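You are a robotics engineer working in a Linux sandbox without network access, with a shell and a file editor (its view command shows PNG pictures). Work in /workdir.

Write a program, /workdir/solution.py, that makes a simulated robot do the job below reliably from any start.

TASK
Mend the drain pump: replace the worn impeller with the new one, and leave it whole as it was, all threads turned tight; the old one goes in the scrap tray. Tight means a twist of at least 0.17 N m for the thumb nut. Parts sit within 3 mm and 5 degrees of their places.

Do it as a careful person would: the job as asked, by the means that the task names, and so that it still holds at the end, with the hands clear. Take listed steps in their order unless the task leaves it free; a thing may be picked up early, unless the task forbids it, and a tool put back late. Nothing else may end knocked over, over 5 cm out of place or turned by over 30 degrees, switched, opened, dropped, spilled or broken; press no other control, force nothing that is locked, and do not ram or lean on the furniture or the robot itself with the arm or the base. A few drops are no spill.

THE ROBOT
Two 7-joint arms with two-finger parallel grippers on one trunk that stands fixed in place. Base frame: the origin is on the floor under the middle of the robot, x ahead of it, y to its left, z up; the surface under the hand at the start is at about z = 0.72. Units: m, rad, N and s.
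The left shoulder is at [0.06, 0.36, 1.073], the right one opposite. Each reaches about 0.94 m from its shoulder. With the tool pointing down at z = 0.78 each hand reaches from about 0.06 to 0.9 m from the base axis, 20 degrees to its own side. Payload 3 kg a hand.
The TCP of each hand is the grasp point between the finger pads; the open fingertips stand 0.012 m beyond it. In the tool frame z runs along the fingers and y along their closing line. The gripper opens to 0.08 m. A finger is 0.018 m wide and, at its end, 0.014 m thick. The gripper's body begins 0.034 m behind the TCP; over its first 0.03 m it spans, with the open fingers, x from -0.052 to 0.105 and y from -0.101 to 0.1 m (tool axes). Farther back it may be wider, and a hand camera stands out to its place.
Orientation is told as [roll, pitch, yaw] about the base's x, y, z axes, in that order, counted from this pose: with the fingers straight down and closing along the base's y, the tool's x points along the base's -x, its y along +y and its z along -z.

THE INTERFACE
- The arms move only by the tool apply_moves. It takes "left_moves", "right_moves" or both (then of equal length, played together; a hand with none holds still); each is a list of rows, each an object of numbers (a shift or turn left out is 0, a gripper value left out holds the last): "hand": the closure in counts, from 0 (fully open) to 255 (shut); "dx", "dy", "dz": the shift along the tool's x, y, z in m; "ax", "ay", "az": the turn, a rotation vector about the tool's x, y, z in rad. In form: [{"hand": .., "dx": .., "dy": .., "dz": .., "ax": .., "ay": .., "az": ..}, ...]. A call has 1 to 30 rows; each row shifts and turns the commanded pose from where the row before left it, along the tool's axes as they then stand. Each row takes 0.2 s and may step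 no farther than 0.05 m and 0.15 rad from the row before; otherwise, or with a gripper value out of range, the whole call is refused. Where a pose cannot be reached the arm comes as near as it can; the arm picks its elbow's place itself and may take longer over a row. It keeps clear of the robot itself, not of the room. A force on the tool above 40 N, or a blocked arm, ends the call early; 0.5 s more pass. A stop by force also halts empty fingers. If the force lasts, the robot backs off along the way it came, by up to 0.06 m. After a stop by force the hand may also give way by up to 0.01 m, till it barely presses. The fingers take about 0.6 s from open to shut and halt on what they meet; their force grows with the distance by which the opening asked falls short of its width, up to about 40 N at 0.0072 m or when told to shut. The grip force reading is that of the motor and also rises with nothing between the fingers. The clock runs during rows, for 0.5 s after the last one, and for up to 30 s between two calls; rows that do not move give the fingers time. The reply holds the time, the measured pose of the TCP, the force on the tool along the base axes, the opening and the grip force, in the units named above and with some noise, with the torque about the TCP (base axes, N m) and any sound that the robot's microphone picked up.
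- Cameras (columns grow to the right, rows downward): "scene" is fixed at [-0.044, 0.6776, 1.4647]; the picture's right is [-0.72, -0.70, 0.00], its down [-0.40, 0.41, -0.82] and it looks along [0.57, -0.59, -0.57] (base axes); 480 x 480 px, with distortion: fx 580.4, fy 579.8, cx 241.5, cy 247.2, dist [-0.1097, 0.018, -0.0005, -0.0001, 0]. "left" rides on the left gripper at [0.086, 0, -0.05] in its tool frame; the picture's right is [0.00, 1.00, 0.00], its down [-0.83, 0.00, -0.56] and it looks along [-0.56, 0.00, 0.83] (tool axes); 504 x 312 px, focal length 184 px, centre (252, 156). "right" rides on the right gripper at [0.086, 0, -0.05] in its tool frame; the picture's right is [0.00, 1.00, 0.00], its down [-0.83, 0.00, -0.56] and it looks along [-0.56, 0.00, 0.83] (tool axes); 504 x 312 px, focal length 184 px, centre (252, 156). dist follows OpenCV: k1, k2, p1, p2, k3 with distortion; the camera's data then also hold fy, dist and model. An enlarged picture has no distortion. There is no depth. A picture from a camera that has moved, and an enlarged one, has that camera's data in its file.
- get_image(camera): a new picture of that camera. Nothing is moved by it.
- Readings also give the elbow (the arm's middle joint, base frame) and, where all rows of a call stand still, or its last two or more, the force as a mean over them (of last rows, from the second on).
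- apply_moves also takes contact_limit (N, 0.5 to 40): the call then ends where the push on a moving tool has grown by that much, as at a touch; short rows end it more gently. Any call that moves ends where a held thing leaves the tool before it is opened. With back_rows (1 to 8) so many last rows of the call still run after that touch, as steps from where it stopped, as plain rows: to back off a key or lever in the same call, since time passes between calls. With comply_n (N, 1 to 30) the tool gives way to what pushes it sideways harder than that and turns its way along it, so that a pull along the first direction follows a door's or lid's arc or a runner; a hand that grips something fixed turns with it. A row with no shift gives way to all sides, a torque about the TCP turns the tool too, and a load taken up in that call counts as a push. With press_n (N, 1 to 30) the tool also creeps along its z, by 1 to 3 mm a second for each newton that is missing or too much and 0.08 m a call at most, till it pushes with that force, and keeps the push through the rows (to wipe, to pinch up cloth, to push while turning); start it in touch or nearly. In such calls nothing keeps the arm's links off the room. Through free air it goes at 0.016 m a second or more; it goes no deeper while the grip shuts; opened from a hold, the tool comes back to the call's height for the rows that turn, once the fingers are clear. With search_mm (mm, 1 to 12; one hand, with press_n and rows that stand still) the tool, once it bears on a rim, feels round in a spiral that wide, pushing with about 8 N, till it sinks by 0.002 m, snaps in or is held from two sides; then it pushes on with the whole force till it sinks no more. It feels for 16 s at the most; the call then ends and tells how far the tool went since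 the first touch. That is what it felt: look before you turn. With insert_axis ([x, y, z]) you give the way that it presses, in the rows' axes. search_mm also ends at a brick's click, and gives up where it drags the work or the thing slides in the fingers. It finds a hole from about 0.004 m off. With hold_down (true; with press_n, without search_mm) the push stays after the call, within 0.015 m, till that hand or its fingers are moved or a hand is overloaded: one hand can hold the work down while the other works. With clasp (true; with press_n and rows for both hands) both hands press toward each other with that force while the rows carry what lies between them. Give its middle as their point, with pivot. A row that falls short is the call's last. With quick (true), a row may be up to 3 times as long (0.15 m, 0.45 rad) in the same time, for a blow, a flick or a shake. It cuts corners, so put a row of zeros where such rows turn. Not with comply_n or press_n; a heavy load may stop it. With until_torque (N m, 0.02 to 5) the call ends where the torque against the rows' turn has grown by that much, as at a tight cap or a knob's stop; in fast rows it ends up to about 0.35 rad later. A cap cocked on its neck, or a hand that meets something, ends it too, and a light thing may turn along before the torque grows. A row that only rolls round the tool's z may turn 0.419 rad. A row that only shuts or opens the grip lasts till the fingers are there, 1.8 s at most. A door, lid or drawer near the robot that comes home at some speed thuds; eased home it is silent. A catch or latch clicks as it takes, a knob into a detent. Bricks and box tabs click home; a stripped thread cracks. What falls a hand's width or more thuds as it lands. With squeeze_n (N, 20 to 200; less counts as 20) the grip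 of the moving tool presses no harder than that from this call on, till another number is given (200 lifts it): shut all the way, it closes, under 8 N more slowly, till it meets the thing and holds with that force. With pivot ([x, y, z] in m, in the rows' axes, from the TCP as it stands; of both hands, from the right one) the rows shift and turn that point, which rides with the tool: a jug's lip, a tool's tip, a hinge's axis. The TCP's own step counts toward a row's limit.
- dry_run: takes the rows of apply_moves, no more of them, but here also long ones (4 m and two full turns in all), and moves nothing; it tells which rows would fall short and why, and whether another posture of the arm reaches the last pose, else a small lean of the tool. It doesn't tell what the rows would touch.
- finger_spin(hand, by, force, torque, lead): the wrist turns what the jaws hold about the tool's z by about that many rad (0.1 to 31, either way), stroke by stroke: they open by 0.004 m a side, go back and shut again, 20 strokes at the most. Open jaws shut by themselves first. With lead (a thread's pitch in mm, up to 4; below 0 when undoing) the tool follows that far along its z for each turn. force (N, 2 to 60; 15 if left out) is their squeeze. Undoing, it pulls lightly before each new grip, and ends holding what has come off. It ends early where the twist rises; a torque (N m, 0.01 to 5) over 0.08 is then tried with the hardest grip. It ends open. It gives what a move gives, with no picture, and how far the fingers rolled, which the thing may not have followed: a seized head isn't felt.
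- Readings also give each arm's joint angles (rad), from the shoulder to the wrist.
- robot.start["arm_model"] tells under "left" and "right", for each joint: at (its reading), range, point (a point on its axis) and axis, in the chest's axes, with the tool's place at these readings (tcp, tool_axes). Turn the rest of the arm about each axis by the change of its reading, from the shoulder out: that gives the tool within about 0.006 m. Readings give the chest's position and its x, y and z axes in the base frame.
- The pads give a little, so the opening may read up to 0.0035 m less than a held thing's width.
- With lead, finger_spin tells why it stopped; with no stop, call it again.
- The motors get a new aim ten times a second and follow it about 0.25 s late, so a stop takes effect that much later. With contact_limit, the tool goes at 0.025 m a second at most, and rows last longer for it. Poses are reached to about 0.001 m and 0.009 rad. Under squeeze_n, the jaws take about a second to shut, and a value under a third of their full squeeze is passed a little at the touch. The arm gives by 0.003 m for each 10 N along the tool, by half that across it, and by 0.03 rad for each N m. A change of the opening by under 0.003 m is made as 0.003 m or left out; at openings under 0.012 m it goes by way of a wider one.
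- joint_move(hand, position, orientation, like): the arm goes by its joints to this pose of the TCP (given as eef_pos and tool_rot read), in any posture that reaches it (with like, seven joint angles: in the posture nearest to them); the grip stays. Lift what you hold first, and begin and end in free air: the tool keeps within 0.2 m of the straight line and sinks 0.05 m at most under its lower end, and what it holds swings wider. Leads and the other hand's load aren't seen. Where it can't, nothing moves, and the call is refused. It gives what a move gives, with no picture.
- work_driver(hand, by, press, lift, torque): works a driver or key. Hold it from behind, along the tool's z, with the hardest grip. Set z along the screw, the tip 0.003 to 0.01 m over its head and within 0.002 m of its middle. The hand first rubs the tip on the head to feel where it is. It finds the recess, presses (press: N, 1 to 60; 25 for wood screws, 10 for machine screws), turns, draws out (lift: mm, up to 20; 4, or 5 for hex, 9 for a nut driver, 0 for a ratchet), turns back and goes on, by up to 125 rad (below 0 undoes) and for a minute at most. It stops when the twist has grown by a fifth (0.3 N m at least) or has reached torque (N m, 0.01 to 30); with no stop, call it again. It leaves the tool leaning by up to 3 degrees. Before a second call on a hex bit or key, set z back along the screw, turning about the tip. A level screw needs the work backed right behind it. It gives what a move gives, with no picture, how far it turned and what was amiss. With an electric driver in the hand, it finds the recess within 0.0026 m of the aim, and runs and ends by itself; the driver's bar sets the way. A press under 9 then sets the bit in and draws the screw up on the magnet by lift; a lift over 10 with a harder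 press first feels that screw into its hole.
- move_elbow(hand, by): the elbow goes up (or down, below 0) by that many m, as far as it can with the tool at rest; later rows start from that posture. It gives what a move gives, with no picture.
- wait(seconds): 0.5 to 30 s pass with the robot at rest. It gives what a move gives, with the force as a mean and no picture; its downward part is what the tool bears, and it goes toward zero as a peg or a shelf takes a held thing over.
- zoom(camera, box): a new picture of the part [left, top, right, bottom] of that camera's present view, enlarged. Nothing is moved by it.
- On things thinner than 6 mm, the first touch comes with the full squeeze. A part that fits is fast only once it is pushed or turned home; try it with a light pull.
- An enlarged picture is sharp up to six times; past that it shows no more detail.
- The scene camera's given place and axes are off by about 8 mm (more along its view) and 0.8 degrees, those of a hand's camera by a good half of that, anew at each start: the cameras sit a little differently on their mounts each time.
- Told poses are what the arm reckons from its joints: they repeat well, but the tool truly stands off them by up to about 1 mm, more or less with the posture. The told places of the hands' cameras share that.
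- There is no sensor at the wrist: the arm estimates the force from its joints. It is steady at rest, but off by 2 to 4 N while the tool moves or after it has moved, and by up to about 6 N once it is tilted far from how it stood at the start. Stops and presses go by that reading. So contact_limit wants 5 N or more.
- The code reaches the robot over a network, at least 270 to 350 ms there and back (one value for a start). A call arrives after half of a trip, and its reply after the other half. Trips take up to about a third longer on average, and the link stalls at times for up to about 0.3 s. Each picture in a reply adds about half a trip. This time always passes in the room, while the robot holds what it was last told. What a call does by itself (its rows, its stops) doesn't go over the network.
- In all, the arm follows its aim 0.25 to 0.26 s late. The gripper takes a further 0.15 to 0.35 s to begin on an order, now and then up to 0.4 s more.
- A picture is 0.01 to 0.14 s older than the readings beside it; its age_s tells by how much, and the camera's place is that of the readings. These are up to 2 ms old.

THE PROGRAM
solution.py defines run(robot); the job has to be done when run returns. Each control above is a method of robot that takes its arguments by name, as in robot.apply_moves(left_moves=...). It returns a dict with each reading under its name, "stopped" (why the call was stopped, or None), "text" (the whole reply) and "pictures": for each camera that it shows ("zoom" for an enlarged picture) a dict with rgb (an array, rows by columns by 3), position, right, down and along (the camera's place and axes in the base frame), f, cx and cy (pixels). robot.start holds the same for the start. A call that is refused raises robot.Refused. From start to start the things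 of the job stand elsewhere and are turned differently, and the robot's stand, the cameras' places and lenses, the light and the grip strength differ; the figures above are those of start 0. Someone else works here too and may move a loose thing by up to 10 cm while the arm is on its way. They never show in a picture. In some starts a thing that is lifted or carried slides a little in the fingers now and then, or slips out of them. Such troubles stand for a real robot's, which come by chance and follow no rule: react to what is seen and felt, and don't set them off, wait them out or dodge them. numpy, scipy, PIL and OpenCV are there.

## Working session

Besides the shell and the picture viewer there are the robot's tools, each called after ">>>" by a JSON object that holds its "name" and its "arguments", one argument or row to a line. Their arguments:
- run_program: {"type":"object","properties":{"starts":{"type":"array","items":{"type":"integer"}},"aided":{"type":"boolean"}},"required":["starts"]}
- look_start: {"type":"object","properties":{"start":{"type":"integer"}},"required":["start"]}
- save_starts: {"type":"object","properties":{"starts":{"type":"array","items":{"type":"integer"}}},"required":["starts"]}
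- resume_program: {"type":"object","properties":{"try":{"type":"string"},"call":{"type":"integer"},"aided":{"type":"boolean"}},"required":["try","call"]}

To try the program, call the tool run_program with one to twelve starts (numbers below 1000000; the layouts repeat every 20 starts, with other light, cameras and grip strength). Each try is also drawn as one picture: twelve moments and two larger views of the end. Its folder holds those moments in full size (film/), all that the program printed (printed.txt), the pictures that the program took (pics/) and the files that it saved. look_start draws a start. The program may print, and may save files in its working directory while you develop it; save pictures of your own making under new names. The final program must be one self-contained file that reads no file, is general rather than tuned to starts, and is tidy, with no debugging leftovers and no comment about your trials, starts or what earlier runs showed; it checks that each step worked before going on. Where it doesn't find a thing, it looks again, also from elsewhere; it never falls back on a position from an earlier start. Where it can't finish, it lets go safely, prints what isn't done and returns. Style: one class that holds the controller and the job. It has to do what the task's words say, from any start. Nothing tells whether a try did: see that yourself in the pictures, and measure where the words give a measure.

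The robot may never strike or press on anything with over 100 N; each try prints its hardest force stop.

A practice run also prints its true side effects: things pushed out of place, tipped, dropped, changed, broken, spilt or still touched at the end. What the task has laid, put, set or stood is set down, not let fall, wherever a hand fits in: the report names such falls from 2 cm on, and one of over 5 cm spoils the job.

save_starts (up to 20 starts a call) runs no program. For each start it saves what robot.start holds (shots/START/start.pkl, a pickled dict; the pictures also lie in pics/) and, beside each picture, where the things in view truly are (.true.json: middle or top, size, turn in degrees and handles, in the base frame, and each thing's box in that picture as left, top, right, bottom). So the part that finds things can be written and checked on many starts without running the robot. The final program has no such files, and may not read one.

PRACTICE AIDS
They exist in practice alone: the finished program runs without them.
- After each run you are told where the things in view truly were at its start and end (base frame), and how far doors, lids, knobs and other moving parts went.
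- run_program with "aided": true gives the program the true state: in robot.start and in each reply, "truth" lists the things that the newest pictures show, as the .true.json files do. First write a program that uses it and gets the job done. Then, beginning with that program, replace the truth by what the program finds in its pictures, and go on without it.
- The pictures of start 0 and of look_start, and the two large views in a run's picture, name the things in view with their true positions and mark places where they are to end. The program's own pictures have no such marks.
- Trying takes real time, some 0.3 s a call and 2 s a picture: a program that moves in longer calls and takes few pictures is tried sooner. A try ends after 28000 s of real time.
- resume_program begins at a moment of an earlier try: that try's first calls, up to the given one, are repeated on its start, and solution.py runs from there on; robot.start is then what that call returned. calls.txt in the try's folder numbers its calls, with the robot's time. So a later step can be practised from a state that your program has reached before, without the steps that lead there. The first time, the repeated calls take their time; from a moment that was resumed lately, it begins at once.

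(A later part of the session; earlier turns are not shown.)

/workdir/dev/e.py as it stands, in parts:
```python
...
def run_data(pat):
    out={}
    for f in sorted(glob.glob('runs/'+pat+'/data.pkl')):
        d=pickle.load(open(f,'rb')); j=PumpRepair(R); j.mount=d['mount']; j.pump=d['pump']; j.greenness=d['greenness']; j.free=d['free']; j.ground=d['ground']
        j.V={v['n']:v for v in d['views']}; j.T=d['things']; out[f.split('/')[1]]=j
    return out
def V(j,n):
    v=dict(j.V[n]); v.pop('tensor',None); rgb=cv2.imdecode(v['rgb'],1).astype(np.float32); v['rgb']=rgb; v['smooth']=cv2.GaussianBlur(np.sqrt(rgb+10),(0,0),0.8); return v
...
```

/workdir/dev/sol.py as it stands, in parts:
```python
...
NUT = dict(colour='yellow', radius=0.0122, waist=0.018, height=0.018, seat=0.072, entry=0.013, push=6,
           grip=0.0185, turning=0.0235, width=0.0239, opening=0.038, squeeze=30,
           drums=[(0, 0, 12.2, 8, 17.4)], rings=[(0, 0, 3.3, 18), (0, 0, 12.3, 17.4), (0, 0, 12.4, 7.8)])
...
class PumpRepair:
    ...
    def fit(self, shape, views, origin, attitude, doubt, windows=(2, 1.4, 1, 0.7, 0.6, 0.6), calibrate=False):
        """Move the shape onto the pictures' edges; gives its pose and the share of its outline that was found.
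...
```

```bash
cd /workdir; sed -n 800,1100p dev/sol.py; echo ------; cat dev/tail.py; echo ------; cat dev/t7.py; echo -----; cat dev/x2.py
```

```text
            if self.spare_reach(self.hand, tray['at']) < 0:
                part['hand'] = 'left' if self.hand == 'right' else 'right'
                return False
            yaw = self.grip_yaw(part, tray['at'] + 0.03 * UP, 0.0)
            self.travel(tray['at'], yaw, 0.88)
            if self.find_tray() < 0.02 and self.set_down(part, tray['at'] + tray['floor'] * UP, yaw):
                part['where'] = 'tray'
                if self.find_tray() > 0.025:
                    raise LookupError('the scrap tray has moved')
                return True
        return False

    def lower_into_seat(self, part, foot, yaw, entry):
        """Bring the part down to its seat, trying a little to each side where it bears on a rim."""
        self.travel(foot, yaw)
        above = self.tcp_for(part, foot + (entry + 0.004) * UP, yaw)
        if part is self.stack[0]:
            self.move(above + 0.03 * UP, yaw, exact=True)
            if self.feel_down(above[2], 8, 0.002):
                return False
        self.move(above, yaw, exact=True)
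        if not self.hold_is_unchanged(part):
            return False
        seated = above[2] - entry - 0.004
        for radius, direction in [(0, 0)] + [(r, a) for r in (0.0008, 0.0017) for a in np.radians([0, 180, 90, 270])]:
            if radius:
                self.move(above + radius * np.array([np.cos(yaw + direction), np.sin(yaw + direction), 0]), yaw, exact=True)
            self.feel_down(seated - 0.008, min(part['push'], 12), 0.0008)
            if part['push'] > 12 and self.tcp()[2] < seated + 0.006:
                self.feel_down(seated - 0.003 - part['push'] / 2200, part['push'], 0.0008)
            if self.tcp()[2] < seated + max(0.003, entry - 0.005):
                return True
            self.pull_up(above[2] - self.tcp()[2])
            if not self.hold_is_unchanged(part):
                break
        return False

    def stands_proud(self, part, foot):
        """How far above this foot the released part is seen to stand, or None if it is not seen there."""
        view = self.close_up(dict(part, height=self.tcp()[2] - foot[2] - 0.02), foot, 0.006)
        attitude = turn(part['yaw'] * UP)
        at = self.sweep(part, view, foot, attitude, np.arange(-0.002, part['entry'], 0.0005)[:, None] * UP)
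        at, _, found = self.fit(part, [view], at, attitude, (0.0002, 0.003, 1e-4, 0.05 if 'period' in part else 1e-4))
        return at[2] - foot[2] if found > 0.38 else None

    def refit(self, part):
        if self.hand != part['hand']:
            return False
        if 'stud' in part:
            return self.screw_on(part)
        foot, home_yaw = part['home']
        yaw = nearest(self.angles()[2] + home_yaw - heading(tool_axes(self.angles()) @ part['attitude']), 0.0,
                      part.get('period', np.pi))
        if not self.lower_into_seat(part, foot, yaw, part['entry']):
            return False
        part.update(where='pump', at=foot, yaw=home_yaw)
        proud = max(self.tcp()[2] - self.tcp_for(part, foot, yaw)[2], 0)
        self.open(part['opening'])
        for force in (30, 34, 37, None):
            self.move(foot + (proud + part['height'] + 0.022) * UP, yaw, opening=part['opening'])
            proud = self.stands_proud(part, foot)
            if proud is not None and proud < 0.0014:
                return True
            if proud is None or force is None or 'tamp' not in part:
                break
            opening, height = part['tamp']
            self.move(self.tcp(), yaw, opening=opening, exact=True)
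            self.feel_down(foot[2] + height + 0.012 - force / 2200, force)
        raise LookupError(f"the {part['name']} did not go home")

    # The thumb nuts

    def strokes(self, count, way, squeeze, press=0.0):
        """Turn the nut stroke by stroke, clockwise for a positive way; ends gripping it."""
        back = [{'hand': closure(0.033)}] + [{'az': -way * STROKE, 'dz': -press / 3}] * 3
        forth = [{'hand': 255}] + [{'az': way * STROKE, 'dz': press / 3}] * 3
        if self.send([{'dz': press}] + (back + forth) * count + [{'dz': -press}] + STILL, squeeze_n=squeeze):
            raise LookupError('the hand was stopped while turning a nut')

    def centre_on(self, nut, way):
        foot, yaw = nut['home']
        self.open(0.033)
        self.move(foot + nut['turning'] * UP, yaw - 1.5 * way * STROKE, exact=True)

    def comes_off(self):
        """Pull lightly on the gripped nut; tells whether it followed, and otherwise eases off again."""
        z = self.tcp()[2]
        self.send([{'dz': -0.003}] + STILL)
        if self.tcp()[2] > z + 0.0017:
            return True
        self.send([{'dz': 0.003}])
        return False

    def unscrew(self, nut, yaw):
        self.grasp(nut, yaw, nut['at'][2] + nut['turning'])
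        nut.setdefault('home', (np.r_[nut['at'][:2], TABLE + nut['seat']], yaw))
        self.centre_on(nut, -1)
        for done in range(0, 75, 3):
            self.strokes(3, -1, 200 if done % 39 == 0 else nut['squeeze'])
            nut['strokes'] = nut.get('strokes', 0) + 3
            if self.comes_off():
                break
        else:
            raise RuntimeError(f"{nut['name']} does not come off")
        self.held = nut
        nut.update(where='hand', at=np.r_[nut['at'][:2], self.tcp()[2] - 0.0175])
        self.note_hold(nut, 0.002)
        self.pull_up(0.014)

    def screw_on(self, nut):
        foot, yaw = nut['home']
        if not self.lower_into_seat(nut, foot + 0.006 * UP, yaw - 1.5 * STROKE, 0.007):
            return False
        self.held = None
        nut.update(where='pump', at=foot)
        for press in (0.001, 0.002, 0.003):
            self.strokes(3, 1, 20, press)
            self.strokes(3, 1, 20, press)
            if not self.comes_off():
                break
            self.send([{'dz': 0.003}] + STILL)
        else:
            self.held = nut
            nut['where'] = 'hand'
            self.pull_up(0.014)
            return False
        self.centre_on(nut, 1)
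        for _ in range(3, min(nut['strokes'], 45), 3):
            self.strokes(3, 1, 20)
        self.open(nut['opening'])
        return True

    def tighten(self, nut):
        """Turn on with a firm grip until the wrist has felt the twist twice, then see that the nut is right down."""
        foot, yaw = nut['home']
        self.use(nut['hand'])
        if np.linalg.norm(self.tcp() - foot - nut['turning'] * UP) > 0.003:
            self.travel(foot, yaw, opening=nut['opening'])
            self.move(foot + 0.04 * UP, yaw, exact=True)
            self.feel_down(foot[2] + nut['turning'], 10, 0.003)
        felt = 0
        for _ in range(5):
            self.centre_on(nut, 1)
            self.strokes(2, 1, 36)
            self.centre_on(nut, -1)
            self.now = self.robot.finger_spin(hand=self.hand, by=0.8, torque=TIGHT, force=36, lead=1.0)
            felt += any(word in (self.now['stopped'] or '') for word in ('twist', 'too hard'))
            if felt == 2:
                break
        self.move(foot + 0.04 * UP, yaw, opening=nut['opening'])
        proud = self.stands_proud(nut, foot)
        if proud is None or proud > 0.0012:
            raise LookupError(f"{nut['name']} is not down on the cover")
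        if not felt:
            print(f"The twist of {nut['name']} could not be felt.")

    # The job

    def persist(self, action, *arguments):
        """Do a step; after a mishap, clear the hand and begin the step again."""
        for _ in range(8):
            try:
                return action(*arguments)
            except LookupError as mishap:
                print(f'Trying again: {mishap}.')
                if not self.held:
                    self.open(min(max(self.width() + 0.012, 0.033), 0.08))
                    self.rise(CARRY)
        raise RuntimeError('a step failed again and again')

    def bring(self, part, deliver):
        """Take the part from wherever it is and deliver it; if that fails, set it down for a fresh grip."""
        if part['where'] == 'pump':
            self.take_out(part)
        elif part is not self.held:
            self.pick_up(part)
        if not deliver(part):
            self.park(part, [part['hand']])
            raise LookupError(f"the {part['name']} has to be gripped anew")

    def swap_out_worn(self):
        def comfort(hand):
            at_pump, at_tray = self.spare_reach(hand, self.pump[hand][0]), self.spare_reach(hand, self.tray['at'])
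            return min(4 * at_pump, at_tray, 0.12) + 0.001 * SIDE[hand]

        if 'home' not in self.worn:
            self.worn['hand'] = max(SHOULDER, key=comfort)
            self.worn['at'] = self.seat_of(self.worn)
        self.bring(self.worn, self.scrap)

    def fit_new(self):
        shaft = self.stack[-1]['home'][0]
        self.new.update(hand=self.stack[-1]['hand'], home=(np.r_[shaft[:2], TABLE + self.new['seat']], self.worn['home'][1]))
        self.bring(self.new, self.refit)

    def steps(self):
        steps = [('find the pump, the new impeller and the scrap tray', self.survey)]
        steps += [(f"take off {part['name']}", self.bring, part, self.park) for part in self.nuts + self.stack]
        steps += [('scrap the worn impeller', self.swap_out_worn), ('fit the new impeller', self.fit_new)]
        steps += [(f"refit {part['name']}", self.bring, part, self.refit) for part in self.stack[::-1] + self.nuts]
        steps += [(f"tighten {nut['name']}", self.tighten, nut) for nut in self.nuts[::-1]]
        return steps

    def withdraw(self):
        """Set down whatever is still held and take the hand away."""
        try:
            if self.held:
                self.park(self.held)
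            elif self.width() < 0.03:
                self.open(0.04)
            if self.pump:
                self.rest()
        except (LookupError, RuntimeError, self.robot.Refused) as trouble:
            print(f'The hand could not be cleared: {trouble}.')

    def run(self):
        steps = self.steps()
        try:
            while steps:
                self.persist(*steps[0][1:])
                steps.pop(0)
            print('The pump is mended.')
        except (LookupError, RuntimeError, self.robot.Refused) as trouble:
            print(f'Stopped: {trouble}. Not done: ' + '; '.join(step[0] for step in steps) + '.')
        self.withdraw()


def run(robot):
    PumpRepair(robot).run()
------


# ---- development logging
import pickle, sys, time, traceback
LOG = open('log.txt', 'w')
def say(*a):
    print(*a, file=LOG, flush=True)
def r3(v, k=1000, n=1):
    return np.round(np.array(v, float) * k, n).tolist()
class Dev(PumpRepair):
    def __init__(s, robot):
        PumpRepair.__init__(s, robot); s.saved = []; s.truth = {}; s.depth = 0; s.calls = 0; s.npic = 0
        outer = s
        class Proxy:
            Refused = robot.Refused
            def __getattr__(self, name):
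                f = getattr(robot, name)
                def call(**k):
                    r = f(**k); outer.calls += 1
                    t = r.get('truth')
                    if isinstance(t, dict): t = t['things']
                    if t is not None and name in ('zoom', 'get_image'): outer.truth = t
                    extra = [l for l in r['text'].split('\n') if l.startswith(('heard', 'stopped', 'fingers rolled'))]
                    if extra and name not in ('zoom', 'get_image'):
                        h = outer.hand
                        say('      !', '#%d' % outer.calls, name, ' | '.join(extra)[:130], r[h + '_eef_pos'], r[h + '_contact_force'], r[h + '_width'])
                    if name == 'finger_spin' or 'left the tool' in (r.get('stopped') or ''):
                        if name != 'finger_spin': robot.wait(seconds=1.5); outer.calls += 1
                        for cam in (outer.hand,) if name == 'finger_spin' else (outer.hand, 'scene'):
                            t = robot.get_image(camera=cam).get('truth') or []; outer.calls += 1
                            if isinstance(t, dict): t = t['things']
                            nm = 'nut' if name == 'finger_spin' else outer.held['name'].split()[1 if ' ' in outer.held['name'] else 0] if outer.held else '?'
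                            say('        truth', [(x['centre'], x['yaw'], x['tilt']) for x in t if nm in x['name'] and 'centre' in x and (name != 'finger_spin' or apart(x['centre'], r[h + '_eef_pos']) < 0.02)])
                    return r
                return call
        s.robot = Proxy()
    def view(s, picture):
        v = super().view(picture); s.npic += 1; v['n'] = s.npic; v['call'] = s.calls; v['truth'] = s.truth
        s.saved.append({k: (picture['rgb'] if k == 'rgb' else x) for k, x in v.items() if k != 'smooth'})
        return v
    def fit(s, shape, views, origin, attitude, doubt, *a, **k):
        o, A, q = super().fit(shape, views, origin, attitude, doubt, *a, **k)
        who = sys._getframe(1).f_code.co_name
        s.saved[views[-1]['n'] - 1].setdefault('fits', []).append(dict(name=shape.get('name', 'pump'), who=who, views=[v['n'] for v in views], o0=origin, A0=attitude, doubt=doubt, o=o, A=A, q=q))
        tr = [t for t in views[-1]['truth'] if 'centre' in t and apart(t['centre'], o) < 0.025 and t['name'].split()[-1] in shape.get('name', '')]
        say('      fit', who, 'pic', views[-1]['n'], '#%d' % views[-1]['call'], r3(o), 'd', r3(o - origin, n=2), 'yaw %.1f lean %.1f q %.2f' % (np.degrees(heading(A)), np.degrees(lean(A)), q),
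            [(t['centre'], t['yaw'], t['tilt']) for t in tr[:1]] or '')
        return o, A, q
    def steps(s):
        def wrap(name, f):
            def g(*a):
                say('==', name, 't', s.now['time'], '#%d' % s.calls)
                pickle.dump({k: v for k, v in s.__dict__.items() if k not in ('robot', 'saved', 'now', 'truth')}, open('state_%d.pkl' % s.calls, 'wb')) if 0 else None
                return f(*a)
            return g
        return [(n, wrap(n, f), *a) for n, f, *a in super().steps()]
def trace(name):
    f = getattr(PumpRepair, name)
    def g(s, *a, **k):
        try:
            r = f(s, *a, **k)
        except Exception as e:
            say('   ', name, 'raised', repr(e), '#%d' % s.calls); raise
        h = s.hand
        short = lambda x: x['name'] if isinstance(x, dict) and 'name' in x else r3(x, 1, 4) if isinstance(x, (np.ndarray, float)) else '..' if isinstance(x, (list, dict)) and len(str(x)) > 150 else x
        say('   ', name, h, [short(x) for x in a], '->', short(r), 'tcp', r3(s.tcp()), 'yaw %.1f' % np.degrees(s.angles()[2]), 'F', s.now[h + '_contact_force'], 'w', s.width(), 'g', s.now[h + '_gripper_force'],
            ('off ' + str(r3(s.held['offset'], n=2))) if name in ('note_hold',) else '')
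        return r
    setattr(Dev, name, g)
for n in TRACE if 'TRACE' in globals() else ('note_hold', 'feel_down', 'hold_is_unchanged', 'stands_proud', 'parking_place', 'sightings', 'set_down', 'unscrew', 'screw_on', 'pull_up', 'travel'):
    trace(n)
def run(robot):
    d = Dev(robot)
    try:
        d.run()
    except Exception:
        traceback.print_exc(file=sys.stdout); say(traceback.format_exc())
    say('end', d.now['time'], 'pics', d.npic, 'cpu %.0f' % time.process_time())
    for v in d.saved:
        v['rgb'] = cv2.imencode('.jpg', v['rgb'], [1, 97, cv2.IMWRITE_JPEG_SAMPLING_FACTOR, cv2.IMWRITE_JPEG_SAMPLING_FACTOR_444])[1]
    pickle.dump(dict(views=d.saved, mount=d.mount, pump=d.pump, free=d.free, ground=d.ground, greenness=d.greenness, things=d.things), open('data.pkl', 'wb'))
------
from e import *
import time
LY={'thumb':dict(NUT,lies=(0,49,90,180),pinch=0.013,drums=NUT['drums']+[(0,0,6,0,8)],rings=NUT['rings']+[(0,0,6,0),(0,0,3.3,0),(0,0,6,7.8)]),
 'strainer':dict(STRAINER,lies=(0,90,180)),'shaft':dict(CAP,lies=(0,90,180),rings=CAP['rings']+[(0,0,3.2,0)]),
 'wear':dict(PLATE,lies=(0,147,180)),'worn':dict(WORN,lies=(0,119),lines=()),'cover':dict(COVER,lies=(0,),lines=(),rings=COVER['rings'][:4])}
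def lying(j,shape,views,place):
    options=[]
    shifts=j.level_shifts(0.012)[::2]
    for tilt in np.radians(shape['lies']):
        rise=max(r*np.sin(tilt)-z*np.cos(tilt) for _,_,r,*ends in shape['drums'] for z in ends)/1000
        best=[]
        for way in np.arange(24 if 0.1<tilt<3 else 1)*np.pi/12:
            A=turn(way*UP)@turn([0,tilt,0]); o=np.r_[place[:2]-A[:2,2]*shape['height']/2,TABLE+rise]; score=0
            for v in views:
                pts,_,nrm=j.outline(shape,v,o,A); some=slice(None,None,len(pts)//100+1)
                if len(pts)>=12: score=score+j.edge_score(v,pts[some]+shifts[:,None],nrm[some])
            best.append((score.max()/len(views),o+shifts[score.argmax()],A))
        sc,o,A=max(best,key=lambda b:b[0])
        o,A,q=j.fit(shape,views,o,A,(0.003,0.0007,0.02,0.3))
        options.append((np.degrees(tilt),sc,q,o,A))
    return options
if __name__=='__main__':
  J=run_data('030_*'); ims=[]
  for k in ('030_start15','030_start19'):
    j=J[k]
    for n,v in j.V.items():
        if 'drop' in v:
            d=v['drop']; shape=LY[d['name'].split()[0]]; views=[V(j,m) for m in d['pics'][2:]]
            part=dict(shape,at=d['here'],name='x'); 
            pl=j.sightings(part,[V(j,m) for m in d['pics'][:2]])
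            c=np.array(d['truth']['centre']); e=[round(1000*apart(p,c)) for p in pl]
            t=time.time(); op=lying(j,shape,views[:2],c+[0.005,-0.006,0])
            print(k,d['name'],'tilt',d['truth']['tilt'],'sight err',e,' | '.join('%d: %.2f %.2f'%o[:3] for o in op),'t %.1f'%(time.time()-t))
            o=max(op,key=lambda o:o[2]); print('     centre err',(1000*(o[3]+o[4][:,2]*shape['height']/2-c)).round(1),'lean %.1f'%np.degrees(lean(o[4])))
            ims+=[draw(j,w,shape,o[3],o[4]) for w in views[:2]]
  mont('drops',fitsz(ims,250,170),6)
-----

class Exp(Dev):
    def drop_test(s, part):
        if part is s.worn: part['at'] = s.seat_of(part)
        s.take_out(part)
        big = dict(part, radius=part['radius'] + 0.02)
        r0 = part['radius']; part['radius'] += 0.02
        place, yaw = s.parking_place(part, {s.hand}); part['radius'] = r0
        s.travel(place, yaw)
        pitch = s.rng.uniform(0.55, 0.95); z = TABLE + part['grip'] + s.rng.uniform(0.02, 0.05)
        s.move([*place[:2], 0.86], yaw); s.move([*place[:2], 0.86], yaw, pitch=pitch); s.move([*place[:2], z], yaw, pitch=pitch)
        s.open(0.08); s.robot.wait(seconds=3); s.move([*place[:2], 0.9], yaw, pitch=pitch); s.move([*place[:2], 0.92], yaw); here = s.tcp()
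        key = part['name'].split()[1] if ' ' in part['name'] else part['name']; key = 'worn' if part is s.worn else key; T = None; first = s.npic + 1
        def get():
            c = [t for t in s.truth if key in t['name'] and 'centre' in t and not any(apart(t['centre'], o['at']) < 0.012 for o in s.nuts if o is not part and 'stud' in part)]
            return min(c, key=lambda t: apart(t['centre'], here)) if c else None
        easy = s.easy_yaw(here)
        for z, sw in ((1.0, 0.8), (1.0, -1.3)):
            s.move([*here[:2], z], easy + sw * SIDE[s.hand]); s.wide_view(); T = get() or T
        if T:
            c = np.array(T['centre']); part['at'] = np.r_[c[:2], TABLE]
            if s.spare_reach(s.hand, c) > 0 and read_map(s.ground, c[None])[0] < 0.02:
                for z, sw in ((0.88, -2.0), (0.88, 0.0), (0.88, 2.0)):
                    s.travel(c, s.easy_yaw(c) + sw * SIDE[s.hand], z); s.close_up(dict(radius=max(part['radius'], part['height'] / 2), height=part['height']), part['at'], 0.015)
                    T = get() or T
        s.saved[first - 1]['drop'] = dict(name=part['name'], truth=T, pics=list(range(first, s.npic + 1)), here=here)
        say('  D', part['name'], 'pitch %.0f' % np.degrees(pitch), T and ('from drop %.0f' % (1000 * apart(T['centre'], here)), {k: v for k, v in T.items() if k not in ('name', 'box')}))
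        part['where'] = 'table' if T else 'gone'
    def dump(s):
        pickle.dump({k: v for k, v in s.__dict__.items() if k not in ('robot', 'saved', 'now', 'truth')}, open('state.pkl', 'wb')); say('STATE', s.calls)
    def steps(s):
        s.rng = np.random.default_rng(int(s.now['pictures']['left']['rgb'].sum()))
        s.worn['hand'] = 'left'
        return [('survey', s.survey)] + [('d', s.drop_test, p) for p in s.nuts + s.stack + [s.worn]] + [('dump', s.dump)]
Dev = Exp
```

```bash
cd /workdir/dev; cat e.py; cat d.py | head -40; timeout 550 python t7.py 2>&1 | tail -50
```

```text
import os; os.chdir("/workdir")
from d import *
import importlib, sol
from sol import *
class R: start={}
def run_data(pat):
    out={}
    for f in sorted(glob.glob('runs/'+pat+'/data.pkl')):
        d=pickle.load(open(f,'rb')); j=PumpRepair(R); j.mount=d['mount']; j.pump=d['pump']; j.greenness=d['greenness']; j.free=d['free']; j.ground=d['ground']
        j.V={v['n']:v for v in d['views']}; j.T=d['things']; out[f.split('/')[1]]=j
    return out
def V(j,n):
    v=dict(j.V[n]); v.pop('tensor',None); rgb=cv2.imdecode(v['rgb'],1).astype(np.float32); v['rgb']=rgb; v['smooth']=cv2.GaussianBlur(np.sqrt(rgb+10),(0,0),0.8); return v
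def SH(name):
    return {'pump':PUMP,'cover':COVER,'strainer':STRAINER,'wear plate':PLATE,'shaft cap':CAP,'worn impeller':WORN,'new impeller':IMPELLER}.get(name,NUT)
def draw(j,v,shape=None,o=None,A=None,sc=1,crop=None):
    im=cv2.resize(v['rgb'],None,fx=sc,fy=sc,interpolation=cv2.INTER_CUBIC).clip(0,255).astype(np.uint8)
    if shape is not None:
        p,px,n=j.outline(shape,v,o,A); q=(px+0.5)*sc-0.5
        for a in q: cv2.circle(im,(int(round(a[0]*16)),int(round(a[1]*16))),14,(255,0,255),-1,cv2.LINE_AA,4)
        if crop and len(q):
            lo=np.maximum(q.min(0)-crop,0).astype(int); hi=(q.max(0)+crop).astype(int); im=im[lo[1]:hi[1],lo[0]:hi[0]]
    return np.ascontiguousarray(im[::-1,::-1])
def drawfit(j,n,k=-1,**kw):
    v=V(j,n); f=v.get('fits',[None])[k]
    im=draw(j,v,SH(f['name']),f['o'],f['A'],**kw) if f else draw(j,v,**kw)
    cv2.putText(im,str(n),(3,14),0,0.5,(255,255,0),1); return im
def fitsz(ims,w,h):
    return [cv2.resize(i,None,fx=min(w/i.shape[1],h/i.shape[0]),fy=min(w/i.shape[1],h/i.shape[0]),interpolation=cv2.INTER_AREA) for i in ims]
import pickle,glob,re,numpy as np,cv2
np.set_printoptions(precision=4,suppress=True,linewidth=200)
def load(pat='runs/02[12]_start*'):
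    return {int(re.search(r'start(\d+)',f).group(1)):pickle.load(open(f,'rb')) for f in sorted(glob.glob(pat+'/**/data.pkl',recursive=True))}
def mont(name,ims,cols,sc=1):
    ims=[cv2.resize(i,None,fx=sc,fy=sc,interpolation=cv2.INTER_AREA) if sc!=1 else i for i in ims]
    H=max(i.shape[0] for i in ims);W=max(i.shape[1] for i in ims); o=[]
    for i in ims:
        c=np.zeros((H,W,3),np.uint8); c[:i.shape[0],:i.shape[1]]=i if i.ndim==3 else i[...,None]; o.append(c)
    while len(o)%cols:o.append(o[0]*0)
    cv2.imwrite('view/'+name+'.png',np.vstack([np.hstack(o[r:r+cols]) for r in range(0,len(o),cols)])[...,::-1])
030_start15 thumb nut 1 tilt 90 sight err [1] 0: 0.40 0.45 | 49: 0.34 0.45 | 90: 0.47 0.73 | 180: 0.24 0.39 t 0.4
     centre err [-0.2  0.4 -0.6] lean 89.7
030_start15 thumb nut 2 tilt 49 sight err [2, 123, 148] 0: 0.48 0.42 | 49: 0.66 0.65 | 90: 0.26 0.41 | 180: 0.36 0.40 t 0.4
     centre err [-0.2 -0.4 -0.3] lean 49.4
030_start15 thumb nut 3 tilt 180 sight err [1, 81, 192] 0: 0.54 0.44 | 49: 0.46 0.42 | 90: 0.26 0.35 | 180: 0.76 0.67 t 0.4
     centre err [ 0.6 -0.7 -0.2] lean 179.7
030_start15 cover tilt 0 sight err [15, 321, 352] 0: 0.20 0.21 t 0.0
     centre err [-7.3 -4.   0. ] lean 0.7
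030_start15 strainer tilt 90 sight err [3] 0: 0.23 0.34 | 90: 0.72 0.67 | 180: 0.23 0.36 t 0.2
     centre err [ 0.  -0.5 -0.1] lean 90.0
030_start15 wear plate tilt 0 sight err [2, 120, 207] 0: 0.62 0.27 | 147: 0.50 0.33 | 180: 0.81 0.63 t 0.2
     centre err [-0.9 -0.2 -4. ] lean 178.0
030_start15 shaft cap tilt 0 sight err [1] 0: 0.86 0.88 | 90: 0.42 0.46 | 180: 0.71 0.80 t 0.2
     centre err [-1.1 -0.2 -0.2] lean 0.6
030_start15 worn impeller tilt 0 sight err [309, 124, 2] 0: 0.68 0.89 | 119: 0.24 0.44 t 0.2
     centre err [-0.6 -0.6 -0.3] lean 0.4
030_start19 thumb nut 1 tilt 180 sight err [2, 285] 0: 0.57 0.37 | 49: 0.43 0.38 | 90: 0.26 0.28 | 180: 0.74 0.64 t 0.4
     centre err [-0.   0.3  0. ] lean 179.1
030_start19 thumb nut 2 tilt 49 sight err [4, 383] 0: 0.51 0.38 | 49: 0.68 0.88 | 90: 0.28 0.44 | 180: 0.35 0.40 t 0.4
     centre err [-0.2  0.9  0.7] lean 48.3
030_start19 thumb nut 3 tilt 180 sight err [1, 366, 298] 0: 0.53 0.22 | 49: 0.42 0.37 | 90: 0.23 0.36 | 180: 0.73 0.66 t 0.4
     centre err [-0.6  0.2 -0.9] lean 179.5
```

```bash
cd /workdir/dev; cp sol.py sol_v6.py; cat > t8.py <<'E'
from e import *
J=run_data('027_*')
N2=dict(NUT,drums=NUT['drums']+[(0,0,6,0,8)],rings=NUT['rings']+[(0,0,6,0),(0,0,3.3,0),(0,0,6,7.8)])
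from collections import defaultdict
D=defaultdict(list); Q=defaultdict(list)
for k,j in list(J.items())[:12]:
    for n,v in j.V.items():
        for f in v.get('fits',[]):
            Q[(f['name'].rstrip(' 123'),f['who'],len(f['views']),f['doubt'][0])].append(f['q'])
            if 'nut' in f['name']:
                views=[V(j,m) for m in f['views']]
                o,A,q=j.fit(N2,views,f['o0'],f['A0'],f['doubt']); o1,A1,q1=j.fit(NUT,views,f['o0'],f['A0'],f['doubt'])
                D[f['who']].append([*(1000*(o-o1)),q-q1])
for w,d in D.items():
    d=np.array(d); print(w,len(d),'mean',d.mean(0),'max',np.abs(d).max(0))
for k,q in sorted(Q.items()):
    if k[1] in('measure','stands_proud'): print(k,len(q),np.sort(q)[:4].round(2),np.median(q).round(2))
E
timeout 550 python t8.py
```

```text
measure 149 mean [-0.0002 -0.0014 -0.0142 -0.015 ] max [0.0245 0.0667 0.1444 0.0889]
note_hold 106 mean [-0.0143 -0.0027 -0.0362 -0.0618] max [0.0896 0.0816 0.1438 0.1589]
look_at_hold 144 mean [-0.1069  0.0044  0.1606 -0.05  ] max [0.7147 0.6145 0.2895 0.0965]
stands_proud 30 mean [-0.0017  0.0005 -0.0216 -0.0245] max [0.0258 0.0256 0.0496 0.0673]
('cover', 'measure', 1, 0.0007) 22 [0.63 0.7  0.72 0.72] 0.8
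('cover', 'measure', 1, 0.003) 24 [0.72 0.78 0.79 0.79] 0.82
('cover', 'measure', 2, 0.0007) 11 [0.49 0.64 0.67 0.68] 0.71
('cover', 'measure', 2, 0.003) 12 [0.67 0.76 0.77 0.79] 0.82
('cover', 'stands_proud', 1, 0.0002) 11 [0.57 0.63 0.63 0.65] 0.7
('new impeller', 'measure', 1, 0.003) 26 [0.03 0.04 0.7  0.75] 0.91
('new impeller', 'measure', 2, 0.003) 12 [0.01 0.65 0.79 0.82] 0.88
('new impeller', 'stands_proud', 1, 0.0002) 15 [0.46 0.54 0.62 0.63] 0.79
('shaft cap', 'measure', 1, 0.0007) 11 [0.94 0.96 0.96 0.97] 0.97
('shaft cap', 'measure', 1, 0.003) 11 [0.96 0.97 0.97 0.98] 0.98
('shaft cap', 'measure', 2, 0.0007) 11 [0.57 0.91 0.92 0.93] 0.96
('shaft cap', 'measure', 2, 0.003) 11 [0.76 0.9  0.95 0.96] 0.96
('shaft cap', 'stands_proud', 1, 0.0002) 11 [0.96 0.97 0.98 0.98] 0.98
('strainer', 'measure', 1, 0.0007) 11 [0.85 0.85 0.86 0.88] 0.9
('strainer', 'measure', 1, 0.003) 12 [0.87 0.89 0.9  0.92] 0.93
('strainer', 'measure', 2, 0.0007) 11 [0.7  0.78 0.8  0.84] 0.85
('strainer', 'measure', 2, 0.003) 12 [0.09 0.81 0.83 0.87] 0.88
('strainer', 'stands_proud', 1, 0.0002) 11 [0.58 0.75 0.78 0.83] 0.88
('thumb nut', 'measure', 1, 0.0007) 38 [0.46 0.52 0.56 0.57] 0.9
('thumb nut', 'measure', 1, 0.003) 37 [0.19 0.43 0.79 0.82] 0.87
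('thumb nut', 'measure', 2, 0.0007) 38 [0.41 0.43 0.45 0.54] 0.84
('thumb nut', 'measure', 2, 0.003) 36 [0.43 0.76 0.8  0.81] 0.85
('thumb nut', 'stands_proud', 1, 0.0002) 30 [0.81 0.82 0.83 0.84] 0.87
('wear plate', 'measure', 1, 0.0007) 11 [0.78 0.89 0.92 0.93] 0.94
('wear plate', 'measure', 1, 0.003) 11 [0.84 0.87 0.87 0.93] 0.95
('wear plate', 'measure', 2, 0.0007) 11 [0.64 0.67 0.73 0.79] 0.8
('wear plate', 'measure', 2, 0.003) 11 [0.59 0.7  0.8  0.8 ] 0.87
('wear plate', 'stands_proud', 1, 0.0002) 13 [0.65 0.7  0.72 0.73] 0.76
('worn impeller', 'measure', 1, 0.0007) 22 [0.82 0.83 0.83 0.84] 0.87
('worn impeller', 'measure', 2, 0.0007) 11 [0.47 0.62 0.65 0.67] 0.69
```

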